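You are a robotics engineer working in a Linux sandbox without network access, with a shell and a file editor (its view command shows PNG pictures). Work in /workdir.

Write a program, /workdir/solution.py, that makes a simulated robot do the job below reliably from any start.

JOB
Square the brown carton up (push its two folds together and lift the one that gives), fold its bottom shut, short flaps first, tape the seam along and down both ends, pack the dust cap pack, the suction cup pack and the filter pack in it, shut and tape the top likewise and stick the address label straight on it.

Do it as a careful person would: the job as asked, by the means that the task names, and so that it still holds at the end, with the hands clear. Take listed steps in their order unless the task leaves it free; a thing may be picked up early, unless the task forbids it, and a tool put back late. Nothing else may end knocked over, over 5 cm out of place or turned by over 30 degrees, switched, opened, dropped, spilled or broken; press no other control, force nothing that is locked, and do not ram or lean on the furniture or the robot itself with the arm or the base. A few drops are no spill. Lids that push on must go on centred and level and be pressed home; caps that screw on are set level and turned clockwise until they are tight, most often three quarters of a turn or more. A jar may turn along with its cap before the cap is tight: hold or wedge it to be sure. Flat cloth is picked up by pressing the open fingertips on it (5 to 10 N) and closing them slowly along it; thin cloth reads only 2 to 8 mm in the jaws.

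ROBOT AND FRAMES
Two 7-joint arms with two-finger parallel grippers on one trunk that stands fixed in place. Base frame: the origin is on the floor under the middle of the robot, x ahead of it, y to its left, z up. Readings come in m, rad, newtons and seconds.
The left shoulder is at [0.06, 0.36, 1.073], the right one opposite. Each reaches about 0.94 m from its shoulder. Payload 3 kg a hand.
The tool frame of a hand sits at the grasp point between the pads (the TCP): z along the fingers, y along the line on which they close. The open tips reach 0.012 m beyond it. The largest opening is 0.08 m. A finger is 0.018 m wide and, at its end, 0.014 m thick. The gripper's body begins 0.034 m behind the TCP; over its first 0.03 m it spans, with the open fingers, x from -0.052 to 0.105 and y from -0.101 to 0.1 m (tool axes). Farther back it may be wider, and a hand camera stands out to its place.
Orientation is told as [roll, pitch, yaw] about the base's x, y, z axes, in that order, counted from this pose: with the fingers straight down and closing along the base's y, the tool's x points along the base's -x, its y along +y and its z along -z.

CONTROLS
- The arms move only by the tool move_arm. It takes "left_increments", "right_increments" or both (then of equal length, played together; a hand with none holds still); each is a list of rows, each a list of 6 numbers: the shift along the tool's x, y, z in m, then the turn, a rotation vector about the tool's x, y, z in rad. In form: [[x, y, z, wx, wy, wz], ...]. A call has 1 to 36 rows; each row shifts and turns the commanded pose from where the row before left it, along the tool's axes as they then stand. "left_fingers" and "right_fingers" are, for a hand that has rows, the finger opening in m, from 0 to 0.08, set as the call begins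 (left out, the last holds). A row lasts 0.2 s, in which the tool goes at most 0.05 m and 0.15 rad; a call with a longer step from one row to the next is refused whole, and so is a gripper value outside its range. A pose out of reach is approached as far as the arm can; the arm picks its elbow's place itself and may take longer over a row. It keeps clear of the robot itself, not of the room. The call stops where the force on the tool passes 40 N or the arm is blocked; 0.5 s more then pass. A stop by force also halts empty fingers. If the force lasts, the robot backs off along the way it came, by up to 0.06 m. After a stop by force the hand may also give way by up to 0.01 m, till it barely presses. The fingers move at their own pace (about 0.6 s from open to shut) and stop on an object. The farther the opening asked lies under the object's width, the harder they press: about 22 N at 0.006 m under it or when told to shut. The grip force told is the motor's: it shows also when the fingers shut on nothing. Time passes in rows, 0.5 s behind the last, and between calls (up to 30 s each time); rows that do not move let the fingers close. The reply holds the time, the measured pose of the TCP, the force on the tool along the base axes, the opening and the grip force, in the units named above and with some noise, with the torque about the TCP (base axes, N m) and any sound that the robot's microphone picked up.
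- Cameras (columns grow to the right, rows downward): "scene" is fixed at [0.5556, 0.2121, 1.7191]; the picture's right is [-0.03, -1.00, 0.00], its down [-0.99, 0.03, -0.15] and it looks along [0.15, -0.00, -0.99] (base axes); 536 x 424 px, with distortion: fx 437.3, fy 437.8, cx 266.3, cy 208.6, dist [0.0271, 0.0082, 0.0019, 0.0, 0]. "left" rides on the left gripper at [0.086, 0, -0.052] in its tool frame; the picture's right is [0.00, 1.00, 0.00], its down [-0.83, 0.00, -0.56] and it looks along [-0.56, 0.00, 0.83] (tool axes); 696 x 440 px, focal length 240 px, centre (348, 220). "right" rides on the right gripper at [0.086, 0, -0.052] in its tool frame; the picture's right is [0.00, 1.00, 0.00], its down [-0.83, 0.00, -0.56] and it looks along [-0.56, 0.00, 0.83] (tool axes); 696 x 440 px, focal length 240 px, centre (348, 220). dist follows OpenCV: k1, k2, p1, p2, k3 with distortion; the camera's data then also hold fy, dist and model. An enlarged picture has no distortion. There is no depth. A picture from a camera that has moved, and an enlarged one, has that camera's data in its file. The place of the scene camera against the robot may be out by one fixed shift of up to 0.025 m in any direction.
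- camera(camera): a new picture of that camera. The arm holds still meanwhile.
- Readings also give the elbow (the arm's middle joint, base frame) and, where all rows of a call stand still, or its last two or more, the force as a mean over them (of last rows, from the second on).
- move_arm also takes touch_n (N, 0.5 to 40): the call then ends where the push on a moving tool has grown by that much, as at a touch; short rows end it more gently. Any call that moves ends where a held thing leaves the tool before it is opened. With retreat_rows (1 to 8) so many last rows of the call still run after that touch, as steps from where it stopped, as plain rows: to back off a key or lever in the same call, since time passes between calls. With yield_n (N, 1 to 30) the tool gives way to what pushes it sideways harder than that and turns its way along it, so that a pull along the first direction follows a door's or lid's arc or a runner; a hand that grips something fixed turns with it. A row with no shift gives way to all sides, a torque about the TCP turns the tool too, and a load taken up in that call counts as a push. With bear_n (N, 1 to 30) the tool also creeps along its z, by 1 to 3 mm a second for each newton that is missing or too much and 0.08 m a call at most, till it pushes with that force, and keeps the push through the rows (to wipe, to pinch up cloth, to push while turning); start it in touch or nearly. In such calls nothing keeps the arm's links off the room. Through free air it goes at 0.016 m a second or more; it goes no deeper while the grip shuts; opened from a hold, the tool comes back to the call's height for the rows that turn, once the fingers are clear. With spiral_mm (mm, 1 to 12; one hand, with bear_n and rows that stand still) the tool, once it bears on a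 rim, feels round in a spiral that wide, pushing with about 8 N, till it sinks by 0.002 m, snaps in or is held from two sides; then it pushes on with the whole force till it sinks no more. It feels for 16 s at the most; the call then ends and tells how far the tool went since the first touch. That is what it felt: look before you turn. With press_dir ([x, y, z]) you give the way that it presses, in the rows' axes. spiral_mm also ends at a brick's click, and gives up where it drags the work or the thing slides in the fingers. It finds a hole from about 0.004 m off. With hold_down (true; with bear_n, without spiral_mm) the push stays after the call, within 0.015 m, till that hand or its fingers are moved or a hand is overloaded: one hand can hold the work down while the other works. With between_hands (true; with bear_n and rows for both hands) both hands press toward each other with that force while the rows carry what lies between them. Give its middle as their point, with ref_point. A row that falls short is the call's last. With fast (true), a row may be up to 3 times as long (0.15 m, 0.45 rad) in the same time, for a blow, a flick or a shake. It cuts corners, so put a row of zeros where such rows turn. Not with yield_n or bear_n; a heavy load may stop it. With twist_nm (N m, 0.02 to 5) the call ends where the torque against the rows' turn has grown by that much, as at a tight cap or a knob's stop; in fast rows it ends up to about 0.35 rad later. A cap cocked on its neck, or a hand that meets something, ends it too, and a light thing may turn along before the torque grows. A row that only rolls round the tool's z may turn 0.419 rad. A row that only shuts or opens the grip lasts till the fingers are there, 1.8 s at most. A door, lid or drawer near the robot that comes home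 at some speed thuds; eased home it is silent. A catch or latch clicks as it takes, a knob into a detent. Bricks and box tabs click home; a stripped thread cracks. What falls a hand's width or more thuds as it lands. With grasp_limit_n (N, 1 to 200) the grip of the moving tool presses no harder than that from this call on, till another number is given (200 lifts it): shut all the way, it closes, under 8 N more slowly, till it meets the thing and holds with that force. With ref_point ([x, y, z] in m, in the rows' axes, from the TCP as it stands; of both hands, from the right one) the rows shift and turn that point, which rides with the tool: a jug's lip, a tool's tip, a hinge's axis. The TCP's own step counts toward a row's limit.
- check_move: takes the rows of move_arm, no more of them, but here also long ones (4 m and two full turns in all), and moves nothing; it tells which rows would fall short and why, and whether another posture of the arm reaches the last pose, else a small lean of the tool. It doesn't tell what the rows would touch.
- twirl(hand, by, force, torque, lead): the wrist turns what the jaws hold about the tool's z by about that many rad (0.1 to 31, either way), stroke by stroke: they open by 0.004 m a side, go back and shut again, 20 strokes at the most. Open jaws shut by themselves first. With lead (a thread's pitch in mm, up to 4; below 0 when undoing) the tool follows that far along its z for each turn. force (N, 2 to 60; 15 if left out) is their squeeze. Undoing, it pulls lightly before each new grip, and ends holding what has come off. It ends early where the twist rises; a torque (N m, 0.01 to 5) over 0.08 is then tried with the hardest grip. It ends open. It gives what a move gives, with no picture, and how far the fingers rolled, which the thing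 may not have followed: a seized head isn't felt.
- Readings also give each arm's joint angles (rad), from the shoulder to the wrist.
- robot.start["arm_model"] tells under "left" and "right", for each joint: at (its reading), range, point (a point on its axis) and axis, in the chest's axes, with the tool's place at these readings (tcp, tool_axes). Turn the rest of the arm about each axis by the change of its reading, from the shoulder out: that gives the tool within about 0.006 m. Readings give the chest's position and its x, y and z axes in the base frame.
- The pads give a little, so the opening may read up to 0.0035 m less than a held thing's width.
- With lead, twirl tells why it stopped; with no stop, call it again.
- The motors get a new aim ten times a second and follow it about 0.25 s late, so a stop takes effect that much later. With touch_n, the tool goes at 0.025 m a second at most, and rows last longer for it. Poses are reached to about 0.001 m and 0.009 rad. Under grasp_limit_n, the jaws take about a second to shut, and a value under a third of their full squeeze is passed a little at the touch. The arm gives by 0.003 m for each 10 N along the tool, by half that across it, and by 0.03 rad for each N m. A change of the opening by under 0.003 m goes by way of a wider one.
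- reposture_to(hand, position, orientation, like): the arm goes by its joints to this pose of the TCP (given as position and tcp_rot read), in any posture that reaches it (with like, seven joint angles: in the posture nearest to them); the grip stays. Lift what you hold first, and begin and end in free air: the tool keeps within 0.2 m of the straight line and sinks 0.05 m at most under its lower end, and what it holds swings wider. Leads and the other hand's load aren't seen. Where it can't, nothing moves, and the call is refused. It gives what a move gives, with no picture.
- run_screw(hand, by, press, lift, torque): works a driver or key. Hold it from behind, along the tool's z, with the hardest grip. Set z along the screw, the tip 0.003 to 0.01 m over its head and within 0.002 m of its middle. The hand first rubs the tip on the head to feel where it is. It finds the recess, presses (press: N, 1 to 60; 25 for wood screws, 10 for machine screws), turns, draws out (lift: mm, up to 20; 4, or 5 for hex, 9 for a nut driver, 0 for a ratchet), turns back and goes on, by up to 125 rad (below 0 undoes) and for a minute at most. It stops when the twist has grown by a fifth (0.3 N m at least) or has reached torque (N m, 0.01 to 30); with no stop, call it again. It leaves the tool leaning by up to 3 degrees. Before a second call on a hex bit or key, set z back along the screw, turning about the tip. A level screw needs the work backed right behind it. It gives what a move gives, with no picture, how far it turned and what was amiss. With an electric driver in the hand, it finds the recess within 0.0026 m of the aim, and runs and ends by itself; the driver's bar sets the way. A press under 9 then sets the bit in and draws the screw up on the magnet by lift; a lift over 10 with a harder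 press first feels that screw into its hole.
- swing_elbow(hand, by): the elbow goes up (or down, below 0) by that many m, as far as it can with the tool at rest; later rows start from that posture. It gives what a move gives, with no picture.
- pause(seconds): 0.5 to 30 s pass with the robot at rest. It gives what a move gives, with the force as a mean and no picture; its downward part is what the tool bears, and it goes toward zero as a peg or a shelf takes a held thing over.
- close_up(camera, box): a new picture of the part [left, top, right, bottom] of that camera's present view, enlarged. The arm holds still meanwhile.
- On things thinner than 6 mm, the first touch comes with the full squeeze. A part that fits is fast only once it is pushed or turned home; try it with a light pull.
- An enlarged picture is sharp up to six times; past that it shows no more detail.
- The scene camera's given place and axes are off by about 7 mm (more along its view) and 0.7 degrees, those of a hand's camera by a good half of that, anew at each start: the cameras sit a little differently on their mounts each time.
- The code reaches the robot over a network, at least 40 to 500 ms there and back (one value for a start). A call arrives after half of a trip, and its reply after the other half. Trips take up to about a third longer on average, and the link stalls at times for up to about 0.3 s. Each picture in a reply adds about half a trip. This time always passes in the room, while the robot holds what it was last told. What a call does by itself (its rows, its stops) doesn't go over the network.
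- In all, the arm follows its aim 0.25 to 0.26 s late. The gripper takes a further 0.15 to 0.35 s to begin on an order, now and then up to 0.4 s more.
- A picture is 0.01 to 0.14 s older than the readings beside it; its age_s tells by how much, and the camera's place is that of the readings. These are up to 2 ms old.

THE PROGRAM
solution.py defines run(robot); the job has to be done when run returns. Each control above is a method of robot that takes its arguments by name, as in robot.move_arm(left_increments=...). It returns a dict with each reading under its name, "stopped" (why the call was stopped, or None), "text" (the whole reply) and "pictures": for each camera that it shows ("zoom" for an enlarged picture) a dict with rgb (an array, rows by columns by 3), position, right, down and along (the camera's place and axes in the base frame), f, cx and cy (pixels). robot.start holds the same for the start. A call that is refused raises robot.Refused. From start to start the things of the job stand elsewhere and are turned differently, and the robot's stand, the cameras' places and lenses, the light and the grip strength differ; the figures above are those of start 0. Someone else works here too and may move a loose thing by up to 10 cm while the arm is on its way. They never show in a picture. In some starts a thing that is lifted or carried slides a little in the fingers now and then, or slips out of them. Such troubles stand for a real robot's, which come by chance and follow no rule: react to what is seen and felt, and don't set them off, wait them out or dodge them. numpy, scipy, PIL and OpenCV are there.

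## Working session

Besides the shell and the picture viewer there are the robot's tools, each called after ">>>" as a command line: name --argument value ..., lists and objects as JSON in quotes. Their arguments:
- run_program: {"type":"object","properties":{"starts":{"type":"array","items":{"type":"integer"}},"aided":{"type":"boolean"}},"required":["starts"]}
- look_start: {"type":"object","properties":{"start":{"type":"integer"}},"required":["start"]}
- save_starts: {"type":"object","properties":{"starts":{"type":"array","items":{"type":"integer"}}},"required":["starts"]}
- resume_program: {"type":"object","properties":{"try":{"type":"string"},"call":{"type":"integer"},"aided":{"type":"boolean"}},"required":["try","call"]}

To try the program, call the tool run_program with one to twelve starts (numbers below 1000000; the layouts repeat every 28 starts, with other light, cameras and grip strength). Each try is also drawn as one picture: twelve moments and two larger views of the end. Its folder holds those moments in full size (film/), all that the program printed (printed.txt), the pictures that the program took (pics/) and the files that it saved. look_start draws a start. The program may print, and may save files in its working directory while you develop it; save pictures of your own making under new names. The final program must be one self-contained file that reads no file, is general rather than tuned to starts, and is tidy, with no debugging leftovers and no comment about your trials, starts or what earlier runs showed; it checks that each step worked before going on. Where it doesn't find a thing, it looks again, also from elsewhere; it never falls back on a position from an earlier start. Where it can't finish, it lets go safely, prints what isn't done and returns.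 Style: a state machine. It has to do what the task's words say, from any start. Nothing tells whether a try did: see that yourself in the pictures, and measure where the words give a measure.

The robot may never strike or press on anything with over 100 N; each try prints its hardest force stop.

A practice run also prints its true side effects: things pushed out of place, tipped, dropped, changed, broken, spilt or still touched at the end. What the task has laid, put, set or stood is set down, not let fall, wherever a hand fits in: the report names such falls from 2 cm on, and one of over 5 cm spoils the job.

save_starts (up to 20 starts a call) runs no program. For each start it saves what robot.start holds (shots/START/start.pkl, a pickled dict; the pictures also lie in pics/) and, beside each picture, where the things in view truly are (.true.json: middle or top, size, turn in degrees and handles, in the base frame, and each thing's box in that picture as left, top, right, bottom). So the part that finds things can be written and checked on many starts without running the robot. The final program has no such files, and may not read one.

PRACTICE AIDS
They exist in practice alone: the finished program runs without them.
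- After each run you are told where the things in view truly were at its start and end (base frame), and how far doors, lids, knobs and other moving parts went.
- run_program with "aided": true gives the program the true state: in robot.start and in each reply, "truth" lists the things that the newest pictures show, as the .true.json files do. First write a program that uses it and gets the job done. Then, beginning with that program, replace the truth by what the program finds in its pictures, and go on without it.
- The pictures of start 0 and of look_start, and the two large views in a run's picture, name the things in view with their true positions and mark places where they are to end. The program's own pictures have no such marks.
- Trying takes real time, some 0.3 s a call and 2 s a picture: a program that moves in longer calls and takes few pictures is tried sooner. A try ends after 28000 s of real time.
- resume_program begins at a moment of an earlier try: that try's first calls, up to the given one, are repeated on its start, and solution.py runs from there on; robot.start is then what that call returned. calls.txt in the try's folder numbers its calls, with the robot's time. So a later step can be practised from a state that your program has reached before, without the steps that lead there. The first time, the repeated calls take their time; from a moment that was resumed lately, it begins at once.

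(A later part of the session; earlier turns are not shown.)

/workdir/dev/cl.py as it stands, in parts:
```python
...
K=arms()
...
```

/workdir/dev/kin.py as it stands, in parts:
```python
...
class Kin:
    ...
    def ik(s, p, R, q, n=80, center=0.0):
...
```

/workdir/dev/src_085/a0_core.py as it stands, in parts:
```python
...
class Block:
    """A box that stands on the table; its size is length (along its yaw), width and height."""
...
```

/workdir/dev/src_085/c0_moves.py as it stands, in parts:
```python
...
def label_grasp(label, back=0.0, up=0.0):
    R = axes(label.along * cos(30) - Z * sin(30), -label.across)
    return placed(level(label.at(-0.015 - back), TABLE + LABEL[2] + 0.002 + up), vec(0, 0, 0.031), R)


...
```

```bash
cd /workdir; cat /tmp/p.sh; ls runs | tail -14; /tmp/p.sh 087 48 150 240 200
```

```text
#!/bin/bash
# run start from to width
awk -v a=$3 -v b=$4 '{n=substr($1,2)+0} /^#/ && n>=a && n<=b || /^(FIT|==|TROUBLE)/ && m>=a && m<=b; /^#/{m=n}' /workdir/runs/$1_start$2/log.txt | sed -e 's/>_play//; s/^\(#[0-9]* \)[a-z_<>]*>\([a-z_]*>[a-z_]*\)/\1\2/' | cut -c1-${5:-190}
084_start5
084_start8
087_start31
087_start34
087_start38
087_start39
087_start41
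087_start42
087_start43
087_start44
087_start45
087_start47
087_start48
087_start5
#150 fold_right>shut_right_flap L(51 109 110) F(0.2 -0.0 0.0) g30.1 R(46 -46 102) F(-0.7 -1.2 6.4) g2.4 {bbf=46 ftf=3 lbf=85 lw=88 rbf=88}
#151 fold_right>shut_right_flap touch=20 R(47 -31 71) F(-1.7 0.2 5.2) g3.0 {bbf=84 btf=2 lbf=89 lw=88 rbf=90}
#152 fold_right>shut_right_flap R(47 -30 65) F(-1.6 0.1 5.7) g3.0 {bbf=90 btf=2 lbf=90 lw=88 rbf=90}
#153 fold_right>shut_right_flap bear_=12 R(47 -30 65) F(-0.5 0.7 10.5) g3.0
== #153 fold_left t=381 real=573
#154 fold_left>shut_left_flap L(54 31 68) F(2.5 2.1 6.0) g29.8 R(49 -32 65) F(-0.3 -1.7 11.3) g2.4 {bbf=90 btf=6 fbf=86 lbf=90 lw=88 rbf=90}
#155 fold_left>shut_left_flap bear_=15 L(54 30 65) F(-0.0 2.4 12.0) g29.8 R(49 -32 65) F(0.6 -2.0 10.9) g2.4 {bbf=90 btf=6 fbf=90 lbf=90 lw=88 rbf=90}
#156 fold_left>shut_left_flap bear_=5 L(54 32 65) F(-1.6 9.2 15.2) g30.0 R(47 -8 65) F(-1.5 -9.2 4.4) g48.9 {bbf=90 btf=4 fbf=90 ftf=3 lbf=90 lw=88 rbf=90}
#157 fold_left>shut_left_flap bear_=13 L(54 33 64) F(-1.4 9.4 14.8) g29.8 R(48 -8 65) F(-2.7 -9.0 12.0) g49.4
#158 fold_left>shut_left_flap L(52 29 79) F(-0.4 -0.9 0.5) g30.0 R(48 -3 64) F(-1.8 -1.4 12.8) g49.5 {bbf=90 fbf=90 ftf=7 lbf=90 lw=88 rbf=90}
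#159 fold_left>shut_left_flap L(52 149 177) F(0.0 -0.9 0.0) g30.0 R(48 -3 64) F(-1.2 -2.5 13.7) g49.7
== #159 fetch_gun t=398 real=594
#160 fetch_gun bear_=13 R(48 -3 64) F(-1.2 -1.2 12.8) g49.7
#161 look_at>travel L(-1 122 212) F(-1.0 1.0 0.1) g79.8 R(48 -3 64) F(-2.3 -1.3 13.7) g49.7
#162 track>look_at camera R(48 -3 64) F(-2.3 -1.3 13.7) g49.7
FIT #162 carton_in  1 [0.625 0.202] 32.2 [0.3] cpu 1.2 guess [ 4. 12.  0.] shut 0.174 skew 2.0 err [-2.5  4.4  0.1]
#163 look>travel L(259 303 136) F(0.8 0.2 -0.1) g79.8 R(38 -11 64) F(-2.3 -1.8 12.7) g49.8
#164 look>reposture reposture_to R(38 -11 64) F(-0.5 -1.2 12.2) g49.8
#165 track>look camera R(38 -11 64) F(-0.5 -1.2 12.2) g49.8
FIT #165 gun_in  1 [0.72  0.616] -2.0 [0.66] cpu 0.6 guess [2. 1. 1.] err [-2.7  1.3  0. ]
#166 fetch_gun>grip_gun L(260 305 -46) F(0.7 -0.8 0.0) g41.8 R(38 -11 64) F(-1.3 -0.9 12.0) g49.8
#167 fetch_gun>grip_gun touch=8 L(259 306 -90) F(0.5 -0.4 0.5) g41.8 R(38 -11 64) F(-1.6 -1.5 12.7) g49.8
#168 grip_gun>grip L(259 307 -89) F(0.3 0.8 1.8) g22.1 R(38 -11 64) F(-1.0 -1.2 12.2) g49.8
#169 fetch_gun>raise_gun L(378 162 -64) F(-0.5 0.3 1.3) g22.2 T0.28 R(38 -11 64) F(-1.8 -1.9 14.2) g49.8
#170 fetch_gun>raise_gun L(157 300 213) F(0.4 -0.7 0.6) g21.7 T0.19 R(38 -11 64) F(0.3 -1.5 13.0) g49.7
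#171 fetch_gun>raise_gun L(2 251 111) F(-0.6 -0.1 -0.2) g21.7 T-0.01 R(38 -11 64) F(-0.5 -1.4 14.5) g49.7
#172 fetch_gun>gun_hold camera L(2 251 111) F(-0.6 -0.1 -0.2) g21.7 T-0.01 R(38 -11 64) F(-0.5 -1.4 14.5) g49.7
FIT #172 handle_in [-3.1 -0.   1.4] -11.2  true [-4.  -1.9  0. ] -11.8
== #172 tape t=433 real=658
#173 tape>lay_tape L(-150 4 7) F(-0.2 0.1 0.1) g21.7 T0.12 R(38 -11 64) F(-2.1 -1.4 12.9) g49.8
#174 tape>lay_tape L(-131 3 6) F(-0.3 -0.1 -1.3) g21.7 T0.10 R(38 -11 64) F(-2.2 -2.2 13.1) g49.8
#175 lay_tape>roll bear_=4.8 L(-128 5 5) F(-3.9 0.2 0.3) g21.7 T0.64 R(39 -11 64) F(-0.7 -1.2 12.0) g49.8 heard: rip
#176 lay_tape>roll bear_=4.8 L(-126 5 47) F(-3.8 -0.2 0.3) g22.3 T0.56 R(39 -11 64) F(0.3 -0.7 11.4) g49.8 heard: rip
#177 round_edge>roll bear_=4.8 L(-126 5 51) F(-4.8 0.2 0.8) g22.3 T0.65 R(39 -11 64) F(0.2 -1.4 12.0) g49.8
#178 round_edge>roll bear_=5.29 L(-124 3 57) F(-4.7 0.3 3.0) g22.3 T0.36 R(39 -11 64) F(0.4 -1.6 12.2) g49.7 heard: rip
#179 round_edge>roll bear_=5.92 L(-120 5 60) F(-4.9 0.6 4.2) g22.3 T0.16 R(39 -11 64) F(0.8 -1.3 12.2) g49.8
#180 round_edge>roll bear_=6.2 L(-119 5 60) F(-6.2 -0.1 4.1) g22.3 T0.50 R(39 -11 64) F(1.5 -1.2 12.3) g49.8
#181 round_edge>roll bear_=5.97 L(-118 4 62) F(-6.5 0.1 3.4) g22.3 T0.50 R(39 -11 64) F(1.8 -0.8 13.3) g49.8
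#182 round_edge>roll bear_=5.8 L(-107 7 65) F(-0.0 0.3 0.3) g22.0 T0.08 R(39 -11 64) F(0.9 -0.7 13.4) g49.8
#183 round_edge>roll bear_=6.59 L(-98 3 63) F(-0.5 0.3 7.4) g21.9 T-0.71 R(38 -11 64) F(0.8 -1.0 13.0) g49.7
#184 lay_tape>roll bear_=7.5 L(-97 5 56) F(-0.3 -0.6 10.0) g24.4 T-0.64 R(38 -11 64) F(-0.0 -0.8 13.6) g49.7 heard: rip
#185 lay_tape>move_right_hand_aside L(-97 4 56) F(0.4 -0.0 8.9) g24.4 T-0.60 R(38 -10 81) F(0.1 0.0 -0.8) g49.8
#186 lay_tape>move_right_hand_aside L(-97 4 56) F(-0.4 -0.4 8.4) g24.4 T-0.58 R(38 -73 81) F(-0.4 1.9 0.7) g49.8
#187 lay_tape>move_right_hand_aside L(-97 4 56) F(-0.5 -0.8 7.4) g24.4 T-0.64 R(38 -74 65) F(-0.5 0.1 7.6) g50.1
#188 lay_tape>move_right_hand_aside bear_=14 L(-97 5 56) F(-0.1 -0.2 7.9) g24.4 T-0.68 R(38 -74 64) F(-1.8 -0.4 13.4) g50.1
#189 lay_tape>roll bear_=7.5 L(-31 4 63) F(-0.9 0.6 12.3) g23.8 T-0.20 R(38 -74 64) F(-1.5 -0.3 14.2) g49.9 heard: rip, rip, rip, rip
#190 lay_tape>roll bear_=7.5 L(38 6 63) F(-1.1 -0.5 10.8) g21.7 T0.40 R(38 -75 64) F(-0.9 -0.6 13.5) g49.9 heard: rip, rip
#191 lay_tape>roll bear_=7.5 L(76 5 63) F(-0.0 -0.2 7.3) g21.7 T0.50 R(38 -75 65) F(-1.4 -0.8 13.0) g49.9 heard: rip, rip
#192 lay_tape>roll bear_=7.5 L(103 5 63) F(-0.9 -0.3 4.8) g21.7 T0.45 R(38 -74 65) F(-1.5 -1.1 14.0) g49.9 heard: rip, rip
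#193 round_edge>roll bear_=2.79 L(109 5 63) F(-0.2 -0.1 4.2) g21.7 T0.07 R(38 -74 64) F(-1.0 -0.6 14.0) g49.9
#194 round_edge>roll bear_=3.02 L(113 5 63) F(1.1 -0.1 3.3) g21.7 T0.12 R(38 -74 64) F(-1.0 -0.7 13.9) g49.9
#195 round_edge>roll bear_=2.66 L(114 5 63) F(1.1 0.2 2.2) g21.7 T-0.02 R(39 -74 64) F(-1.5 -0.6 14.4) g50.4
#196 round_edge>roll bear_=5.69 L(111 4 60) F(0.5 0.1 7.0) g22.2 T0.72 R(39 -74 64) F(-1.0 -0.2 14.2) g50.4
#197 round_edge>roll bear_=6.82 L(113 5 56) F(0.7 0.2 6.6) g23.0 T0.78 R(39 -74 64) F(-1.1 -0.3 14.2) g49.8
#198 round_edge>roll bear_=6.71 L(115 5 53) F(0.6 0.1 7.1) g23.2 T0.79 R(39 -74 64) F(-1.3 -0.6 14.0) g49.8
#199 round_edge>roll bear_=6.76 L(118 4 48) F(0.2 0.2 6.8) g23.4 T0.82 R(39 -74 64) F(-0.9 -0.5 14.1) g49.8
#200 round_edge>roll bear_=6.93 L(120 5 46) F(0.7 0.4 7.2) g24.0 T0.86 R(39 -74 64) F(-1.4 -0.2 14.0) g49.8
#201 round_edge>roll bear_=6.76 L(123 5 42) F(0.9 0.5 7.5) g24.3 T0.88 R(39 -75 64) F(-0.9 -0.8 14.3) g49.8
#202 round_edge>roll bear_=6.68 L(126 4 39) F(2.7 0.3 8.2) g24.4 T0.87 R(39 -75 64) F(-1.0 -0.5 14.0) g49.8
#203 round_edge>roll bear_=6.19 L(130 4 37) F(3.3 0.0 7.6) g24.7 T0.82 R(39 -75 64) F(-1.2 -0.8 14.0) g50.0
#204 round_edge>roll bear_=5.97 L(134 5 33) F(5.6 -0.4 6.5) g24.6 T0.44 R(39 -75 64) F(-1.7 -0.7 14.5) g50.0
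#205 round_edge>roll bear_=5.27 L(138 5 29) F(5.9 0.0 6.3) g24.6 T0.22 R(39 -75 64) F(-1.7 -0.7 14.4) g50.0
#206 round_edge>roll bear_=5.19 L(131 4 17) F(-0.1 0.1 -0.0) g23.0 T-0.29 R(39 -75 65) F(-1.4 -0.7 14.2) g50.0 heard: rip
#207 round_edge>roll bear_=4.36 L(123 4 12) F(-0.1 0.3 0.0) g23.0 T-0.38 R(39 -75 64) F(-1.4 -0.6 14.0) g50.0
#208 lay_tape>roll bear_=4 L(123 4 5) F(3.2 -0.5 0.8) g23.0 T-0.55 R(39 -75 64) F(-2.3 -1.3 15.0) g50.0
#209 cut>roll bear_=4 L(121 5 6) F(2.1 0.0 0.2) g23.0 T-0.53 R(39 -75 64) F(-1.4 -0.7 14.4) g50.0
#210 cut>roll bear_=4 L(119 5 6) F(2.0 -0.2 0.2) g23.0 T-0.63 R(39 -75 64) F(-1.2 -0.6 14.3) g50.0
#211 cut>roll bear_=4 L(119 4 8) F(2.2 -0.3 0.6) g23.0 T-0.54 R(39 -75 65) F(-1.3 -0.8 14.4) g50.0 heard: snap
#212 lay_tape>leave L(142 4 9) F(0.1 -0.9 0.1) g23.0 T-0.24 R(39 -75 65) F(-1.6 -0.4 15.0) g50.0
#213 lay_tape>leave L(49 227 132) F(0.5 -0.1 0.0) g21.7 T-0.09 R(39 -75 65) F(-0.9 -0.9 14.2) g49.9
#214 tape>lay_tape L(50 227 133) F(-0.1 0.1 0.2) g21.7 T-0.10 R(38 -73 75) F(-0.0 0.5 -0.4) g49.7
#215 tape>lay_tape L(50 227 132) F(-0.4 0.0 -0.7) g21.7 T-0.09 R(-47 -121 197) F(-1.0 -0.8 0.1) g49.7
== #215 return_gun t=541 real=846
#216 return_gun>put_gun_down L(391 179 125) F(1.0 -0.4 0.1) g21.7 T0.25
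#217 return_gun>put_gun_down camera L(391 179 125) F(1.0 -0.4 0.1) g21.7 T0.25
FIT #217 handle_in [-3.5  0.   0.4] -10.0  true [-3.8 -1.9  0.4] -10.3
#218 return_gun>put_gun_down L(388 182 -60) F(-0.3 0.4 -0.5) g21.7 T0.24
#219 return_gun>put_gun_down touch=6 L(387 179 -86) F(0.5 0.3 1.3) g21.7 T0.22
#220 put_gun_down>grip L(387 180 -88) F(-0.2 0.1 3.8) g42.1 T-0.01
#221 return_gun>put_gun_down L(386 182 64) F(-0.6 0.5 3.7) g42.1 T0.02
== #221 check_tape t=561 real=878
#222 look_at>travel L(-1 120 212) F(-1.1 -0.1 0.6) g80.1 R(-25 -122 211) F(0.0 0.0 1.5) g79.9 {bbf=90 fbf=90 lbf=90 lw=88 rbf=90}
#223 track>look_at camera
#224 track>look_at camera
FIT #224 carton_in  2 [0.642 0.253] 3.6 [0.16] cpu 2.4 guess [ 17.  51. -29.] open 0.247 skew -3.6 err [ 12.7  55.2 -28.6]
FIT #224 carton_in  2 [0.633 0.196] 32.9 [0.24] cpu 2.5 guess [ 8. -6.  1.] ajar 0.174 skew 3.8 err [ 3.9 -1.7  0.7]
FIT #224 carton_in  2 [0.629 0.201] 31.5 [0.2] cpu 2.4 guess [ 4. -1. -1.] shut 0.174 skew 1.0 err [-0.3  3.4 -0.7]
#225 look_at>travel L(0 119 211) F(-0.4 1.1 0.3) g80.1 R(-31 -121 210) F(-0.2 -0.5 0.1) g79.9
#226 missing_tape>look_at camera
#227 missing_tape>look_at camera
#228 withdraw>travel R(-479 -397 236) F(0.9 -0.8 0.9) g79.9
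#229 missing_tape>travel L(-128 -1 110) F(-0.6 0.3 -0.2) g80.1
#230 check_tape>missing_tape camera
#231 missing_tape>travel L(129 1 111) F(0.3 -0.4 -0.3) g80.1
#232 check_tape>missing_tape camera
== #232 shut_again t=589 real=924
#233 look_at>travel L(0 120 209) F(1.0 0.1 -0.2) g80.1 R(-26 -125 212) F(0.4 0.4 0.6) g79.9
#234 track>look_at camera
#235 track>look_at camera
FIT #235 carton_in  2 [0.633 0.246] -7.2 [0.16] cpu 2.0 guess [ -0.  50. -40.] open 0.247 skew -6.9 err [  3.9  48.7 -39.3]
FIT #235 carton_in  2 [0.633 0.196] 32.8 [0.23] cpu 2.5 guess [-0.  0. -0.] ajar 0.174 skew 3.7 err [ 3.7 -1.6  0.6]
FIT #235 carton_in  2 [0.629 0.201] 32.2 [0.2] cpu 2.2 guess [-4.  5. -1.] shut 0.174 skew 0.6 err [-0.6  3.2 -0. ]
#236 look_at>travel L(1 120 211) F(-0.9 0.6 0.3) g80.1 R(-31 -121 210) F(-0.0 0.4 0.5) g79.9
#237 track>look_at camera
#238 track>look_at camera
FIT #238 carton_in  2 [0.63 0.2 ] 33.4 [0.23] cpu 2.0 guess [-3.  5.  1.] ajar 0.174 skew 0.6 err [0.4 3.  1.2]
#239 shut_again>take_seam_posture L(30 201 190) F(0.1 0.1 0.2) g80.1 R(46 -118 208) F(-0.2 0.4 0.8) g2.2
#240 take_seam_posture>reposture reposture_to
```

```bash
cd /workdir; cat dev/dm.py dev/s1.py; cat /tmp/st.py
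```

```text
from dv import *
import json, warnings; warnings.simplefilter('ignore')
def mkview(d): return View(d['rgb'],d['position'],d['axes'],d['focal'],d['centre'])
def picview(p): return View(p['rgb'],vec(*p['position']),np.column_stack([p[k] for k in('right','down','along')]),p['f'],vec(p['cx'],p['cy']))
def load(f):
    d=pickle.load(open(f,'rb')); d['views']={k:mkview(v) for k,v in d['views'].items()}; d['f']=f; d['what']=d.get('name'); d['run']=f.split('/')[-2]; d['k']=int(d['run'].split('start')[1]); d['name']=d['run'].replace('_start','s')+'/'+f.split('/')[-1][1:4]; return d
def dumps(tag,pat='0[7-9]*'): return [load(f) for f in sorted(glob.glob('/workdir/runs/%s/d???_%s.pkl'%(pat,tag)))]
def sheet(ims,cols,w,names=None,out='/workdir/view/a.png'):
    L=[]
    for i,im in enumerate(ims):
        im=np.ascontiguousarray(np.clip(im,0,255).astype(np.uint8)); 
        if im.ndim==2: im=np.dstack([im]*3)
        im=cv2.resize(im,(w,int(im.shape[0]*w/im.shape[1])),interpolation=cv2.INTER_AREA)
        if names: cv2.putText(im,names[i],(4,14),0,0.45,(255,255,0),1)
        L.append(im)
    rows=[]
    for i in range(0,len(L),cols):
        r=L[i:i+cols]; h=max(x.shape[0] for x in r)
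        rows.append(np.hstack([np.pad(x,((0,h-x.shape[0]),(0,0),(0,0))) for x in r]+[np.zeros((h,w,3),np.uint8)]*(cols-len(r))))
    cv2.imwrite(out,np.vstack(rows)[:,:,::-1])
def draw(v,E,im=None,col=(0,255,0),gamma=1):
    im=(255*(v.rgb/255.)**gamma).astype(np.uint8) if im is None else im
    for e in E:
        s=v.position-e[0]
        if max(e[3]@s,e[4]@s)>0: cv2.line(im,*[tuple(np.clip(v.pixels(q)*16,-1e5,1e5).round().astype(int).tolist()) for q in e[:2]],col,1,cv2.LINE_AA,4)
    return im
def shots(ks=range(36)):
    for k in ks:
        st=pickle.load(open('/workdir/shots/%d/start.pkl'%k,'rb')); T={}
        for c in ('scene','left','right'):
            j=json.load(open('/workdir/shots/%d/pics/000_%s.true.json'%(k,c)))
            for t in (j if isinstance(j,list) else j.get('things',j.get('truth'))): T[t['name']]=t
        poses={h:(vec(*st[h+'_position']),Rotation.from_euler('xyz',st[h+'_tcp_rot']).as_matrix()@FINGERS_DOWN) for h in HANDS}
        yield dict(name='sh%d'%k,truth=T,poses=poses,views={h:picview(st['pictures'][h]) for h in HANDS},start=st,k=k)
CAL=pickle.load(open('/workdir/dev/cal.pkl','rb'))
def cal(d,key,h=None):
    h=h or key; v=d['views'][key]
    if d['run']>'080': return v
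    e=CAL[d['k'],h]; R=v.axes@CAMERA_AXES.T
    return View(v.rgb,v.position+R@(e[:3]-BIAS),v.axes@rot(Z,e[3]),v.focal,v.centre)
BIAS=vec(0,0,0)
class Tr(Stub):
    def __init__(s,d): s.truth=d['truth']; s.packs={}
def ortho(v,b,z,ha,hb,res=.0005):
    A,B=np.meshgrid(np.arange(-ha,ha,res),np.arange(hb,-hb,-res))
    return sample(v.rgb.astype(np.float32),v.pixels(level(b.middle,z)+A[...,None]*b.along+B[...,None]*b.across))
def ticks(im,ha,hb,res=.0005,step=.02):
    im=np.ascontiguousarray(np.clip(im,0,255).astype(np.uint8))
    for a in np.arange(-.2,.21,step):
        x,y=int(round((a+ha)/res)),int(round((hb-a)/res))
        cv2.putText(im,'%d'%round(a*1000),(x-8,10),0,.3,(0,0,255),1); cv2.putText(im,'%d'%round(a*1000),(0,y+3),0,.3,(0,0,255),1)
        for b in np.arange(-.2,.21,step): cv2.circle(im,(x,int(round((hb-b)/res))),1,(0,255,0),-1)
    return im
def prep(d,key,h=None,wood=vec(0,.26,.4)):
    h=h or key; v=cal(d,key,h); v.colour=v.colour-wood.astype(np.float32); p,R=d['poses'][h]; g=d['gaps'][h]
    for s in (-1,1): v.hide(p+np.array([(x,s*(g/2+y),z) for x in (-.013,.013) for y,z in ((-.002,.014),(.017,.014),(-.002,-.008),(.04,-.034),(.01,-.034))])@R.T)
    o=[x for x in HANDS if x!=h][0]; P=hand_points(d['poses'][o],d['gaps'][o])
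    for part in (P[:len(BODY)],P[len(BODY):]):
        part=part[(part-v.position)@v.axes[:,2]>.03]
        if len(part)>2: v.hide(part)
    return v
def stance(d):
    g=d['guess'].stance
    if isinstance(g,Stance): return g
    n=int(d['name'][-3:]); L=[s for s in (TUBE,UPENDED,UPENDED_SHUT,ON_END,UPRIGHT,UPRIGHT_SHUT) if s[:3]==g]
    return UPRIGHT_WIDE if L[0] is UPRIGHT and n>250 else L[0]

def vw(run,n):
    f=glob.glob('/workdir/runs/%s/v%03d.pkl'%(run.replace('s','_start'),n))[0]; d=pickle.load(open(f,'rb'))
    v=View(cv2.imdecode(d['jpg'],1),d['position'],d['axes'],d['focal'],d['centre']); v.colour-=d['wood']; v.open=np.unpackbits(d['open']).reshape(440,696).astype(np.float32); v.d=d; v.name='%s/%d'%(run,n); return v
def vws(pat,where):
    out=[]
    for f in sorted(glob.glob('/workdir/runs/%s/log.txt'%pat)):
        for l in open(f):
            w=l.split()
            if len(w)>2 and w[2]=='camera' and re.search(where,w[1]): out.append(vw(f.split('/')[-2].replace('_start','s'),int(w[0][1:])))
    return out
import sys; sys.path.insert(0,'/workdir/dev')
from dm import *
vs=[vw(*a.split('/')[:1],int(a.split('/')[1])) for a in sys.argv[3:]]
sheet([v.rgb for v in vs],int(sys.argv[1]),int(sys.argv[2]),[v.name for v in vs])
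import re,glob,numpy as np,sys
rows=[];P=[]
for f in sorted(glob.glob('runs/'+sys.argv[1]+'/log.txt')):
    prev=None;cur=None
    for l in open(f):
        if l.startswith('==') and ' tape ' in l: cur=dict(f=f[14:16],n=l.split()[1],ng=0,fg=0,ns=0,fs=0,snaps=[],low=0);P.append(cur)
        m=re.search(r'^#(\d+) (\S*lay_tape\S*) (?:bear_=(\S+) )?L\((\S+) (\S+) (\S+)\) F\((\S+) (\S+) (\S+)\) g(\S+) T(\S+)',l)
        if not m: continue
        a,c,z,fx,fy,fz,g,T=map(float,m.groups()[3:]); b=m.group(3)
        if 'g0' not in cur: cur['g0']=g
        k='n' if a<0 else 'f'; cur[k+'g']=max(cur[k+'g'],round(g-cur['g0'],1)); cur[k+'s']+='round_edge' in l
        if 'snap' in l: cur['snaps'].append((int(a),int(z)))
        if b and 'roll' in m.group(2) and prev and abs(fx)<1.8 and fz>3 and z>50: rows.append((round(np.hypot(prev[0],prev[1]-4.3),1),round(prev[1]-4.3,1),round(fz-float(b),1),'re' if 'round' in l else 'r'))
        prev=(fx,fz)
for r in sorted(rows):
    if r[0]<3.3 and r[3]=='re': print(r[:3],end=' ')
print()
for p in P: print(p['f'],p['n'],'near',p['ns'],p['ng'],'far',p['fs'],p['fg'],p['snaps'])
```

```bash
cd /workdir; python3 dev/s1.py 2 640 087s48/226 087s48/227 087s48/230 087s48/232; grep -n "camera" runs/087_start48/log.txt | awk '{print $1,$2}' | sed -n '/#29/,/#33/p' | head -30; python3 /tmp/st.py '087*' | tail -26
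```

```text
31 #173 near 5 0.9 far 8 0.5 [(123, 5)]
31 #381 near 4 3.5 far 7 0.1 [(122, 4)]
34 #162 near 6 3.3 far 8 0 [(126, 5)]
34 #385 near 5 1.2 far 10 0.2 [(125, 5)]
38 #141 near 5 0 far 9 0 [(126, 6)]
38 #386 near 6 0 far 8 0 [(124, 5)]
39 #150 near 5 0.2 far 10 0.1 [(127, 5)]
39 #372 near 6 0.8 far 12 0 [(-128, 1), (-128, 44), (128, 5)]
41 #162 near 4 3.1 far 7 0.1 [(124, 5)]
41 #366 near 6 1.7 far 7 0 [(122, 5)]
42 #166 near 5 0 far 8 0 [(126, 5)]
42 #388 near 3 0.3 far 7 0.1 [(127, 5)]
43 #181 near 5 0.2 far 9 0 [(127, 5)]
43 #422 near 0 0 far 0 0 []
43 #560 near 0 0 far 0 0 []
44 #162 near 6 0.4 far 13 2.7 [(121, 6)]
44 #422 near 5 2.1 far 8 0.1 [(123, 6)]
45 #161 near 6 0 far 8 0 [(125, 5)]
45 #383 near 6 0 far 9 0 [(126, 5)]
47 #170 near 5 0.6 far 8 0.1 [(124, 5)]
47 #391 near 4 0.7 far 7 0.3 [(123, 4)]
48 #172 near 7 2.7 far 15 3.0 [(119, 8)]
48 #264 near 7 4.7 far 6 0.5 [(120, 8)]
48 #473 near 6 2.4 far 11 1.3 [(122, 7)]
5/ #203 near 5 0 far 10 0 [(128, 5)]
5/ #432 near 5 0.1 far 10 0 [(126, 5)]
```

View /workdir/view/a.png

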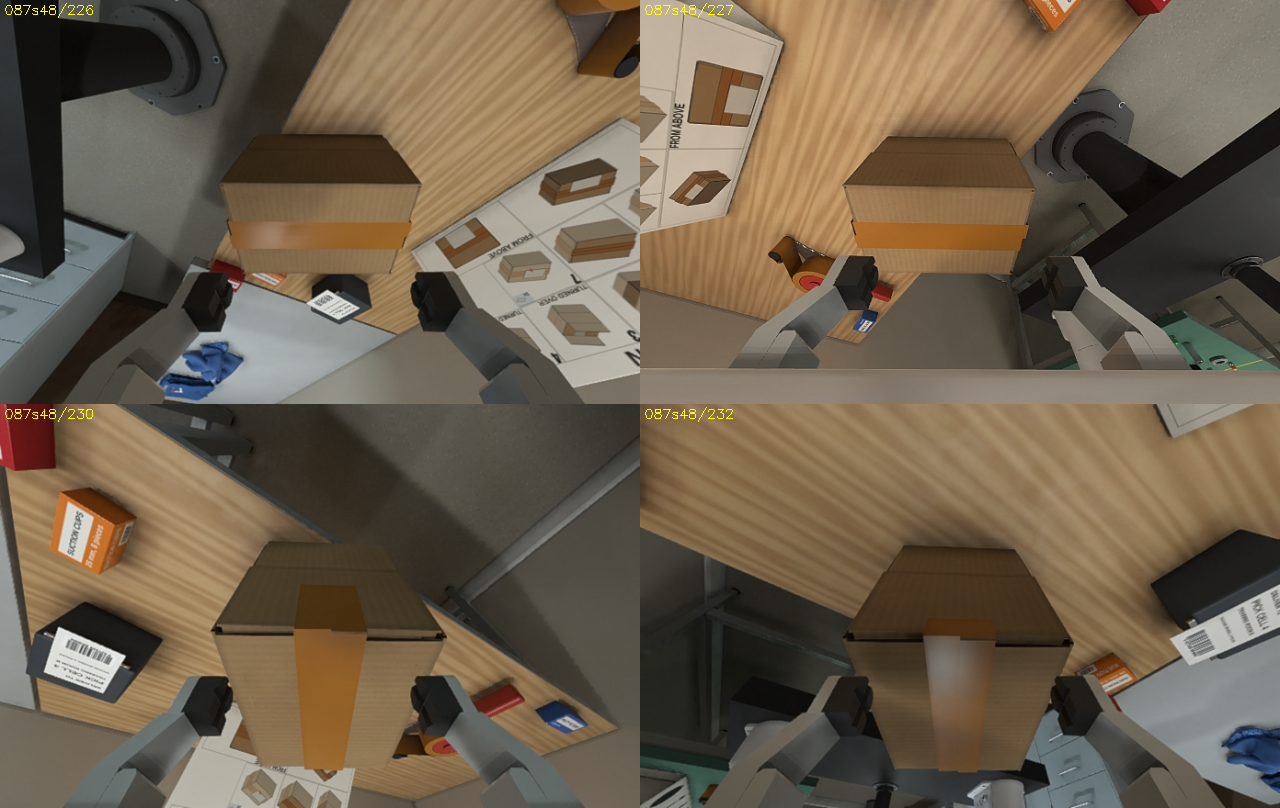

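```bash
cd /workdir; for d in runs/08[3-7]_start*; do grep -h "take_label>grip" $d/joints.txt | head -2 | awk -v d=$d '{printf "%s %s  ", d, $1; for(i=12;i<=20;i++) printf "%s ", $i; print ""}'; done; grep -h "label_in" runs/087*/log.txt | awk '$4==1' | cut -c1-60 | sort -u -k5,7 | head -40; cat dev/cl.py | head -80
```

```text
runs/084_start0 #464  r 1.07 1.34 -1.0 1.45 -0.45 -0.3 -0.07 1.1 
runs/084_start30 #427  r 0.66 1.2 -0.43 1.38 -0.14 -0.43 -1.03 1.12 
runs/084_start35 #473  r 0.92 1.18 -0.65 1.21 -1.13 0.19 0.42 1.13 
runs/084_start40 #455  r 0.99 1.3 -0.93 1.29 -0.84 -0.07 0.31 1.11 
runs/084_start46 #524  r 1.0 1.3 -0.94 1.3 -0.87 -0.09 0.33 1.11 
runs/084_start8 #506  r 0.67 1.63 -0.77 0.48 -0.09 0.25 -0.52 1.0 
runs/087_start31 #439  r 0.88 1.1 -0.72 1.32 -1.93 0.04 1.14 1.16 
runs/087_start34 #448  r 0.95 1.35 -0.92 1.22 -0.68 -0.14 0.11 1.1 
runs/087_start38 #447  r 0.94 1.35 -0.87 1.17 -0.62 -0.09 0.02 1.09 
runs/087_start39 #438  r 1.0 1.3 -0.95 1.31 -0.92 -0.09 0.39 1.11 
runs/087_start41 #426  r 0.87 1.21 -0.67 1.19 -1.0 0.21 0.32 1.12 
runs/087_start42 #447  r 0.79 1.28 -0.54 0.97 -0.83 0.58 0.22 1.1 
runs/087_start44 #484  r 1.0 1.3 -0.91 1.27 -0.81 -0.05 0.27 1.11 
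runs/087_start45 #447  r 0.35 1.11 0.09 1.47 -0.01 -0.48 -1.66 1.14 
runs/087_start45 #468  r -0.2 1.3 0.83 1.21 -2.54 0.27 0.15 1.1 
runs/087_start47 #450  r 0.87 1.28 -0.78 1.19 -0.83 0.09 0.22 1.11 
runs/087_start48 #537  r 0.9 1.1 -0.72 1.4 -1.38 0.16 0.7 1.16 
runs/087_start5 #504  r 0.59 1.38 -0.38 0.94 -0.29 -0.2 -0.89 1.06 
FIT #10 label_in  1 [ 0.831 -0.049] 0.1 [0.48] cpu 0.5 guess
FIT #436 label_in  1 [ 0.833 -0.051] 0.0 [0.49] cpu 0.3 gues
FIT #10 label_in  1 [ 0.835 -0.066] -9.8 [0.53] cpu 0.8 gues
FIT #534 label_in  1 [ 0.841 -0.068] -9.9 [0.52] cpu 0.3 gue
FIT #10 label_in  1 [ 0.846 -0.01 ] 24.2 [0.44] cpu 0.7 gues
FIT #443 label_in  1 [ 0.85  -0.011] 24.8 [0.44] cpu 0.3 gue
FIT #465 label_in  1 [ 0.853 -0.011] 24.1 [0.45] cpu 0.3 gue
FIT #10 label_in  1 [ 0.854 -0.007] -0.5 [0.41] cpu 0.7 gues
FIT #10 label_in  1 [ 0.856 -0.004] 0.0 [0.55] cpu 0.7 guess
FIT #423 label_in  1 [ 0.865 -0.   ] -7.2 [0.5] cpu 0.2 gues
FIT #10 label_in  1 [ 0.867 -0.   ] -7.6 [0.49] cpu 0.7 gues
FIT #10 label_in  1 [ 0.881 -0.024] -23.6 [0.48] cpu 0.6 gue
FIT #10 label_in  1 [ 0.882 -0.028] -7.0 [0.5] cpu 0.5 guess
FIT #444 label_in  1 [ 0.883 -0.022] -23.4 [0.43] cpu 0.3 gu
FIT #447 label_in  1 [ 0.886 -0.028] -6.3 [0.46] cpu 0.3 gue
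FIT #10 label_in  1 [0.848 0.02 ] 0.8 [0.46] cpu 0.7 guess [
FIT #481 label_in  1 [0.852 0.021] 1.0 [0.43] cpu 0.3 guess 
FIT #10 label_in  1 [0.862 0.02 ] 5.5 [0.48] cpu 0.8 guess [
FIT #445 label_in  1 [0.864 0.021] 5.7 [0.45] cpu 0.3 guess 
FIT #444 label_in  1 [0.867 0.039] 5.4 [0.51] cpu 0.2 guess 
FIT #10 label_in  1 [0.869 0.04 ] 5.1 [0.49] cpu 0.7 guess [
FIT #501 label_in  1 [0.898 0.044] 20.6 [0.53] cpu 0.4 guess
FIT #10 label_in  1 [0.898 0.045] 20.4 [0.54] cpu 0.7 guess 
import sys; sys.path.insert(0,'/workdir/dev')
from kin import Kin, arms
from dv import *
K=arms()
def wrist(h,q):
    p,R,P,A=K[h].fk(q); a,b=A[4],A[5]; W=P[5]+b*((P[4]-P[5])@b); E=P[3]+A[3]*((W-P[3])@A[3]); f=a*np.sign(a@(W-E))
    return p,R,E,W,f,b
SG=None
def spheres(h,q,opening=.04):
    p,R,E,W,f,b=wrist(h,q); s=SG*b; w7=p-0.2104*R[:,2]; out=[]
    def cap(a,b,r,name): out.extend([(*(a+(b-a)*t),r,name) for t in np.linspace(0,1,8)])
    cap(SHOULDER[h],E,.07,0); cap(E,W-.22*f,.058,1); cap(W-.2*f+.03*s,W-.1*f+.075*s,.04,2); cap(W-.1*f+.075*s,W+.078*s,.04,2); cap(W+.075*s,W-.01*s,.052,3); cap(W,w7,.048,4); cap(w7-.035*R[:,2],p-.14*R[:,2],.047,5)
    out+=[(*x,.001,6) for x in hand_points((p,R),opening)[:len(BODY)]]
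    return np.array(out)
q=[0.913,1.007,-0.513,1.138,1.447,1.044,-1.749]; SG=np.sign(wrist('right',q)[5][2])
NAMES='upper fore link5 disc link6 link7 hand gunhandle gunroll gunfront'.split()
def gun_spheres(pose,hold=GUN_HOLD):
    L=[((u,0,0),.014,7) for u in np.linspace(0,.105,6)]+[((-.0715+.04*cos(a),.028+.04*sin(a),z),.013,8) for a in range(0,360,30) for z in(-.012,.018)]+[((x,y,z),.008,9) for x,y in((-.178,-.036),(-.137,-.036),(-.08,-.022),(-.02,-.008)) for z in(-.018,.026)]
    return np.array([(*(pose[0]+pose[1]@hold.point(vec(*x))),r,n) for x,r,n in L])
def clearance(A,B):
    d=np.linalg.norm(A[:,None,:3]-B[None,:,:3],axis=2)-A[:,None,3]-B[None,:,3]; i,j=np.unravel_index(d.argmin(),d.shape); return round(d.min()*1000),NAMES[int(A[i,4])],NAMES[int(B[j,4])]
def family(h,pose,q0,n=9,step=.22):
    "postures along the self-motion"
    k=K[h]; q,e=k.ik(*pose,q0); out=[q] if e<1e-3 else []
    for sg in(1,-1):
        c=q.copy(); prev=None
        for i in range(n):
            p,R,P,A=k.fk(c); J=np.vstack([np.cross(A,p-P).T,A.T]); v=np.linalg.svd(J)[2][-1]; v*=np.sign(v@prev) if prev is not None else sg*np.sign(v[2]); prev=v
            c2,e=k.ik(*pose,np.clip(c+step*v,k.lo,k.hi))
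            if e>1e-3 or np.linalg.norm(c2-c)<.05: break
            c=c2; out=out+[c] if sg>0 else [c]+out
    return outgrep: runs/083_start0/joints.txt: No such file or directory
grep: runs/083_start29/joints.txt: No such file or directory
grep: runs/083_start30/joints.txt: No such file or directory
grep: runs/083_start32/joints.txt: No such file or directory
grep: runs/083_start35/joints.txt: No such file or directory
grep: runs/083_start37/joints.txt: No such file or directory
grep: runs/083_start5/joints.txt: No such file or directory
grep: runs/083_start8/joints.txt: No such file or directory
```

```bash
cd /workdir; /tmp/p.sh 087 45 432 462 220; awk '{n=substr($1,2)+0} n>=432 && n<=462' runs/087_start45/joints.txt | awk '{printf "%s %s ", $1,$2; for(i=12;i<=20;i++) printf "%s ", $i; print ""}'
```

```text
#432 missing_tape>look_at camera
#433 withdraw>travel R(-473 -409 309) F(-0.8 0.4 -0.7) g79.8
#434 missing_tape>travel L(-131 -1 111) F(-0.4 0.9 0.9) g80.0
#435 check_tape>missing_tape camera
#436 missing_tape>travel L(130 -1 110) F(-0.3 0.4 -0.1) g80.0
#437 check_tape>missing_tape camera
== #437 take_label_off t=1085 real=1736
#438 look_at>travel L(1 121 210) F(0.1 -0.1 0.1) g80.0 R(-5 -120 211) F(0.1 -1.0 -0.6) g79.8
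#439 track>look_at camera
#440 track>look_at camera
FIT #440 carton_in  2 [0.627 0.199] 33.1 [0.19] cpu 1.4 guess [ 0. -0.  0.] shut 0.101 skew 1.5 err [ 0.3 -0.   0.9]
#441 withdraw>travel L(108 361 309) F(0.7 -0.6 -0.3) g80.0
#442 look>travel R(-11 -282 102) F(0.3 -0.3 -0.8) g56.1
#443 track>look camera
FIT #443 label_in  1 [ 0.85  -0.011] 24.8 [0.44] cpu 0.3 guess [ 4. -2.  1.] err [-1.1 -2.  -0.2]
#444 take_label_off>take_label R(-8 -285 49) F(-0.6 -0.1 0.2) g56.1 REACH (row 2: joint 6 at its end (1 is at the shoulder); short by 0.007 m and 0.0 rad)
#445 take_label_off>take_label R(-8 -287 46) F(0.3 -0.2 -0.3) g56.1 REACH (row 1: joint 6 at its end (1 is at the shoulder); short by 0.005 m and 0.0 rad)
#446 take_label_off>take_label R(31 -292 42) F(0.9 0.5 -0.3) g56.1
#447 take_label>grip R(28 -291 42) F(-4.4 0.4 0.1) g6.4 STOP stopped in row 1 (right hand): the force on the tool passed its limit 
TROUBLE #447 take_label_off stopped in row 1 (right hand): the force on the tool passed its limit at 40 N (the readings are from after the stop); the commanded pose is now the measured one
#448 recover>let_go R(5 -289 73) F(-0.5 -0.4 0.7) g18.8
#449 withdraw>travel L(107 361 310) F(0.2 0.2 -0.1) g80.0
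#450 let_go>ease L(107 361 310) F(0.0 -0.3 0.2) g80.0
#451 ease>reposture reposture_to
#452 withdraw>travel R(-476 -404 310) F(0.2 -0.1 -0.1) g18.8
#453 let_go>ease R(-476 -404 310) F(-0.5 0.1 0.1) g18.8
#454 ease>reposture reposture_to
== #454 stick_label t=1116 real=1779
#455 stick_label>grip R(-475 -406 309) F(0.1 0.0 0.1) g0.2
#456 label_hold>travel R(-73 -26 175) F(-0.3 -1.1 -0.5) g0.2
#457 label_hold>travel L(70 -28 249) F(0.8 0.2 0.4) g80.0
#458 stick_label>label_hold camera
FIT #458 hold_in [ 9.1  0.  20.7] 6.2 0.15 true [0.272 0.056 0.204] -66.0
#459 stick_label>label_hold L(71 72 248) F(-0.6 0.3 -0.1) g80.0
== #459 take_label_off t=1129 real=1796
#460 look_at>travel L(-1 121 211) F(0.4 -1.1 0.0) g80.0 R(-5 -120 210) F(-0.7 -0.2 0.4) g79.7
#461 track>look_at camera
#462 track>look_at camera
FIT #462 carton_in  2 [0.626 0.2  ] 33.0 [0.2] cpu 1.3 guess [-0.  0. -0.] shut 0.101 skew 1.5 err [-0.1  0.3  0.8]
#432 check_tape>missing_tape>look_at r 0.56 0.88 0.14 0.91 -0.11 1.36 -1.48 1.21 
#433 missing_tape>withdraw>travel r 0.12 -0.5 -0.2 2.49 -0.1 1.15 -0.36 1.39 
#434 check_tape>missing_tape>travel r 0.12 -0.5 -0.2 2.49 -0.1 1.15 -0.36 1.39 
#435 check_tape>missing_tape r 0.12 -0.5 -0.2 2.49 -0.1 1.15 -0.36 1.39 
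#436 check_tape>missing_tape>travel r 0.12 -0.5 -0.2 2.49 -0.1 1.15 -0.36 1.39 
#437 check_tape>missing_tape r 0.12 -0.5 -0.2 2.49 -0.1 1.15 -0.36 1.39 
#438 track>look_at>travel r 0.56 0.88 0.14 0.92 -0.12 1.35 -1.48 1.21 
#439 find_carton>track>look_at r 0.56 0.88 0.14 0.92 -0.12 1.35 -1.48 1.21 
#440 find_carton>track>look_at r 0.56 0.88 0.14 0.92 -0.12 1.35 -1.48 1.21 
#441 take_label_off>withdraw>travel r 0.55 0.88 0.14 0.92 -0.12 1.35 -1.48 1.21 
#442 track>look>travel r 0.51 0.88 -0.15 1.75 -0.14 -0.54 -1.35 1.21 
#443 find_label>track>look r 0.51 0.88 -0.15 1.75 -0.14 -0.54 -1.35 1.21 
#444 take_label_off>take_label r 0.35 1.01 0.09 1.66 0.03 -0.57 -1.67 1.17 
#445 take_label_off>take_label r 0.35 1.02 0.09 1.66 0.02 -0.57 -1.67 1.17 
#446 take_label_off>take_label r 0.35 1.12 0.09 1.45 -0.0 -0.47 -1.66 1.14 
#447 take_label_off>take_label>grip r 0.35 1.11 0.09 1.47 -0.01 -0.48 -1.66 1.14 
#448 recover>let_go r 0.35 0.98 0.09 1.64 -0.01 -0.52 -1.65 1.18 
#449 let_go>withdraw>travel r 0.35 0.98 0.09 1.64 -0.01 -0.52 -1.65 1.18 
#450 recover>let_go>ease r 0.35 0.98 0.09 1.64 -0.01 -0.52 -1.65 1.18 
#451 let_go>ease>reposture r 0.35 0.98 0.09 1.64 -0.01 -0.52 -1.65 1.18 
#452 let_go>withdraw>travel r -0.27 -0.51 0.15 2.5 0.08 1.16 -0.52 1.39 
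#453 recover>let_go>ease r -0.27 -0.51 0.16 2.5 0.08 1.16 -0.52 1.39 
#454 let_go>ease>reposture r -0.1 -0.5 -0.0 2.49 -0.0 1.15 -0.45 1.39 
#455 stick_label>grip r -0.1 -0.5 -0.0 2.49 -0.0 1.15 -0.45 1.39 
#456 stick_label>label_hold>travel r 0.29 0.53 0.48 1.83 -2.4 0.34 0.71 1.31 
#457 stick_label>label_hold>travel r 0.29 0.53 0.48 1.83 -2.39 0.34 0.71 1.31 
#458 stick_label>label_hold r 0.29 0.53 0.48 1.83 -2.39 0.34 0.71 1.31 
#459 stick_label>label_hold r 0.29 0.53 0.48 1.83 -2.39 0.34 0.71 1.31 
#460 track>look_at>travel r 0.31 0.97 0.65 0.9 -0.53 1.41 -1.34 1.2 
#461 find_carton>track>look_at r 0.31 0.97 0.65 0.9 -0.53 1.41 -1.34 1.2 
#462 find_carton>track>look_at r 0.31 0.97 0.65 0.9 -0.53 1.41 -1.34 1.2 
```

```bash
cd /workdir; cat dev/kin.py | head -50; cat > /tmp/l1.py <<'E'
import sys; sys.path.insert(0,'/workdir/dev')
from cl import *
k=K['right']; print(k.lo,k.hi)
for (x,y,yaw) in [(0.85,-0.011,24.8),(0.883,-0.022,-23.4),(0.833,-0.051,0),(0.898,0.044,20.6),(0.841,-0.068,-10),(0.82,-0.03,25)]:
    L=Block((x,y),yaw,LABEL)
    print(x,y,yaw)
    for like in [(0.95,1.3,-0.9,1.25,-0.8,-0.05,0.25),(0.9,1.1,-0.75,1.35,-1.5,0.15,0.8)]:
        q=np.array(like)
        for b,u in ((0.04,0.06),(0.04,0),(0,0),(0.09,0.085)):
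            q,e=k.ik(*label_grasp(L,b,u),q); print('   ',q.round(2),round(e,4))
        print()
E
python3 /tmp/l1.py
```

```text
import numpy as np, pickle
from lib import *
def rodr(a, t):
    c, s = math.cos(t), math.sin(t); x, y, z = a; C = 1 - c
    return np.array([[c+x*x*C, x*y*C-z*s, x*z*C+y*s],[y*x*C+z*s, c+y*y*C, y*z*C-x*s],[z*x*C-y*s, z*y*C+x*s, c+z*z*C]])
class Kin:
    def __init__(s, start, h):
        m = start['arm_model'][h]; s.at = np.array(m['at']); s.lo, s.hi = np.array(m['range']).T
        o = np.array(start['chest position']); s.pts = np.array(m['point']) + o
        s.ax = np.array([unit(a) for a in m['axis']]); s.tcp = np.array(m['tcp']) + o
        U, _, V = np.linalg.svd(np.array(m['tool_axes']).T); s.R = U @ V
    def fk(s, q):
        R = np.eye(3); t = np.zeros(3); P = []; Ax = []
        for i in range(7):
            p = R @ s.pts[i] + t; a = R @ s.ax[i]; P.append(p); Ax.append(a)
            Q = rodr(a, q[i] - s.at[i]); R = Q @ R; t = Q @ (t - p) + p
        return R @ s.tcp + t, R @ s.R, np.array(P), np.array(Ax)
    def ik(s, p, R, q, n=80, center=0.0):
        q = np.array(q, float)
        for it in range(n):
            p0, R1, P, Ax = s.fk(q)
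            e = np.r_[p - p0, 0.3 * cv2.Rodrigues(R @ R1.T)[0].ravel()]
            if np.linalg.norm(e) < 3e-4 and (not center or it > n // 2): break
            J = np.vstack([np.cross(Ax, p0 - P).T, 0.3 * Ax.T])
            free = np.ones(7)
            for _ in range(2):
                Jf = J * free; Ji = Jf.T @ np.linalg.inv(Jf @ Jf.T + 1e-4 * np.eye(6)); dq = Ji @ e
                if center and it < n // 2:
                    g = -center * ((2 * q - s.lo - s.hi) / (s.hi - s.lo)) ** 5; dq += (np.eye(7) - Ji @ Jf) @ (g * free)
                hit = ((q + dq < s.lo) & (q <= s.lo + 1e-6)) | ((q + dq > s.hi) & (q >= s.hi - 1e-6))
                if not hit.any(): break
                free[hit] = 0
            dq *= min(1, 0.3 / max(1e-9, abs(dq).max()))
            q = np.clip(q + dq, s.lo, s.hi)
        return q, np.linalg.norm(e)
    def margin(s, q): return min((q - s.lo).min(), (s.hi - q).min())
    def solve(s, p, R, tries=25, seed=0):
        rng = np.random.default_rng(seed); out = []
        for k in range(tries):
            q0 = s.at.copy() if k == 0 else np.clip(s.at + rng.normal(size=7) * [.6, .5, .7, .5, 1.2, .7, 1.5], s.lo, s.hi)
            q, e = s.ik(np.array(p, float), R, q0, center=0.5)
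            if e < 1e-3:
                P = s.fk(q)[2]
                if P[3, 2] > 0.9: out.append((s.margin(q), q, P[3], P[4]))
        return sorted(out, key=lambda o: -o[0])
def arms():
    st = pickle.load(open('/workdir/shots/0/start.pkl', 'rb'))
    return {h: Kin(st, h) for h in ('left', 'right')}
if __name__ == '__main__':
    K = arms()
[-2.862 -1.728 -2.862  0.105 -2.862 -0.576 -3.648] [2.862 1.728 2.862 3.037 2.862 3.124 2.077]
0.85 -0.011 24.8
    [ 0.74  0.96 -0.53  1.69 -0.42 -0.58 -0.84] 0.0003
    [ 0.35  1.03  0.08  1.65 -0.   -0.58 -1.65] 0.0012
    [ 0.36  1.12  0.08  1.45  0.01 -0.47 -1.65] 0.0
    [ 0.34  0.71  0.08  1.98 -0.   -0.58 -1.63] 0.0055

    [ 0.12  0.85  0.31  1.4  -2.86  0.12  1.04] 0.0
    [ 0.01  0.99  0.46  1.39 -2.86  0.22  0.89] 0.0001
    [ 0.12  1.12  0.37  1.1  -2.73  0.09  0.81] 0.0
    [-0.07  0.69  0.5   1.68 -2.84  0.22  0.95] 0.0002

0.883 -0.022 -23.4
    [ 1.01  1.12 -0.72  1.25 -0.67  0.52  0.18] 0.0
    [ 0.98  1.25 -0.72  1.17 -0.67  0.5   0.24] 0.0001
    [ 0.86  1.33 -0.68  0.98 -0.63  0.54  0.15] 0.0002
    [ 1.14  1.01 -0.76  1.43 -0.72  0.53  0.23] 0.0002

    [ 0.85  1.04 -0.47  1.22 -0.98  0.62  0.29] 0.0
    [ 0.84  1.17 -0.47  1.14 -0.99  0.6   0.36] 0.0001
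    [ 0.74  1.26 -0.44  0.96 -0.94  0.62  0.25] 0.0002
    [ 0.96  0.91 -0.49  1.4  -1.02  0.65  0.35] 0.0001

0.833 -0.051 0
    [ 1.31  1.28 -1.26  1.74 -0.84 -0.36  0.44] 0.0002
    [ 1.3   1.46 -1.27  1.69 -0.71 -0.39  0.48] 0.0001
    [ 1.15  1.41 -1.18  1.51 -0.78 -0.3   0.45] 0.0
    [ 1.48  1.26 -1.36  1.94 -0.85 -0.42  0.47] 0.0001

    [ 1.06  0.94 -0.84  1.53 -2.03  0.02  1.25] 0.0
    [ 0.99  1.01 -0.72  1.49 -2.12  0.11  1.34] 0.0002
    [ 0.92  1.13 -0.78  1.31 -1.91  0.01  1.18] 0.0
    [ 1.23  0.82 -0.93  1.73 -2.14  0.05  1.35] 0.0

0.898 0.044 20.6
    [ 0.86  1.27 -0.95  1.16 -0.95 -0.41  0.18] 0.0
    [ 0.87  1.44 -1.03  1.1  -0.76 -0.43  0.15] 0.0
    [ 0.47  1.4  -0.28  0.75 -1.06 -0.1  -0.24] 0.0003
    [ 1.09  1.2  -1.09  1.55 -0.72 -0.57  0.  ] 0.0

    [ 0.59  1.15 -0.39  0.85 -2.31 -0.17  1.09] 0.0001
    [ 0.53  1.24 -0.26  0.81 -2.38 -0.08  1.07] 0.0003
    [ 0.41  1.4  -0.14  0.71 -1.26 -0.05 -0.17] 0.0002
    [ 0.46  0.83 -0.06  1.32 -2.57  0.06  1.07] 0.0

0.841 -0.068 -10
    [ 1.25  1.11 -1.08  1.71 -0.85 -0.05  0.37] 0.0001
    [ 1.24  1.28 -1.09  1.65 -0.8  -0.09  0.47] 0.0001
    [ 1.09  1.27 -1.01  1.5  -0.81 -0.04  0.39] 0.0001
    [ 1.43  1.04 -1.17  1.89 -0.9  -0.06  0.42] 0.0

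    [ 1.02  0.89 -0.76  1.62 -1.46  0.19  0.72] 0.0
    [ 1.02  1.03 -0.76  1.54 -1.53  0.17  0.88] 0.0001
    [ 0.9   1.09 -0.7   1.41 -1.41  0.17  0.72] 0.0001
    [ 1.18  0.77 -0.83  1.8  -1.52  0.22  0.77] 0.0

0.82 -0.03 25
    [ 0.3   0.8   0.12  1.89 -0.   -0.58 -1.67] 0.0056
    [ 0.23  0.93  0.23  1.8   0.07 -0.58 -1.82] 0.0205
    [ 0.25  1.05  0.22  1.63  0.06 -0.57 -1.83] 0.0
    [ 0.37  0.61  0.01  2.11 -0.11 -0.58 -1.52] 0.021

    [-0.07  0.78  0.5   1.6  -2.86  0.22  0.93] 0.0
    [-0.22  0.98  0.68  1.59 -2.86  0.33  0.72] 0.0002
    [-0.12  1.07  0.62  1.38 -2.78  0.24  0.64] 0.0001
    [-0.34  0.69  0.75  1.85 -2.8   0.31  0.79] 0.0001
```

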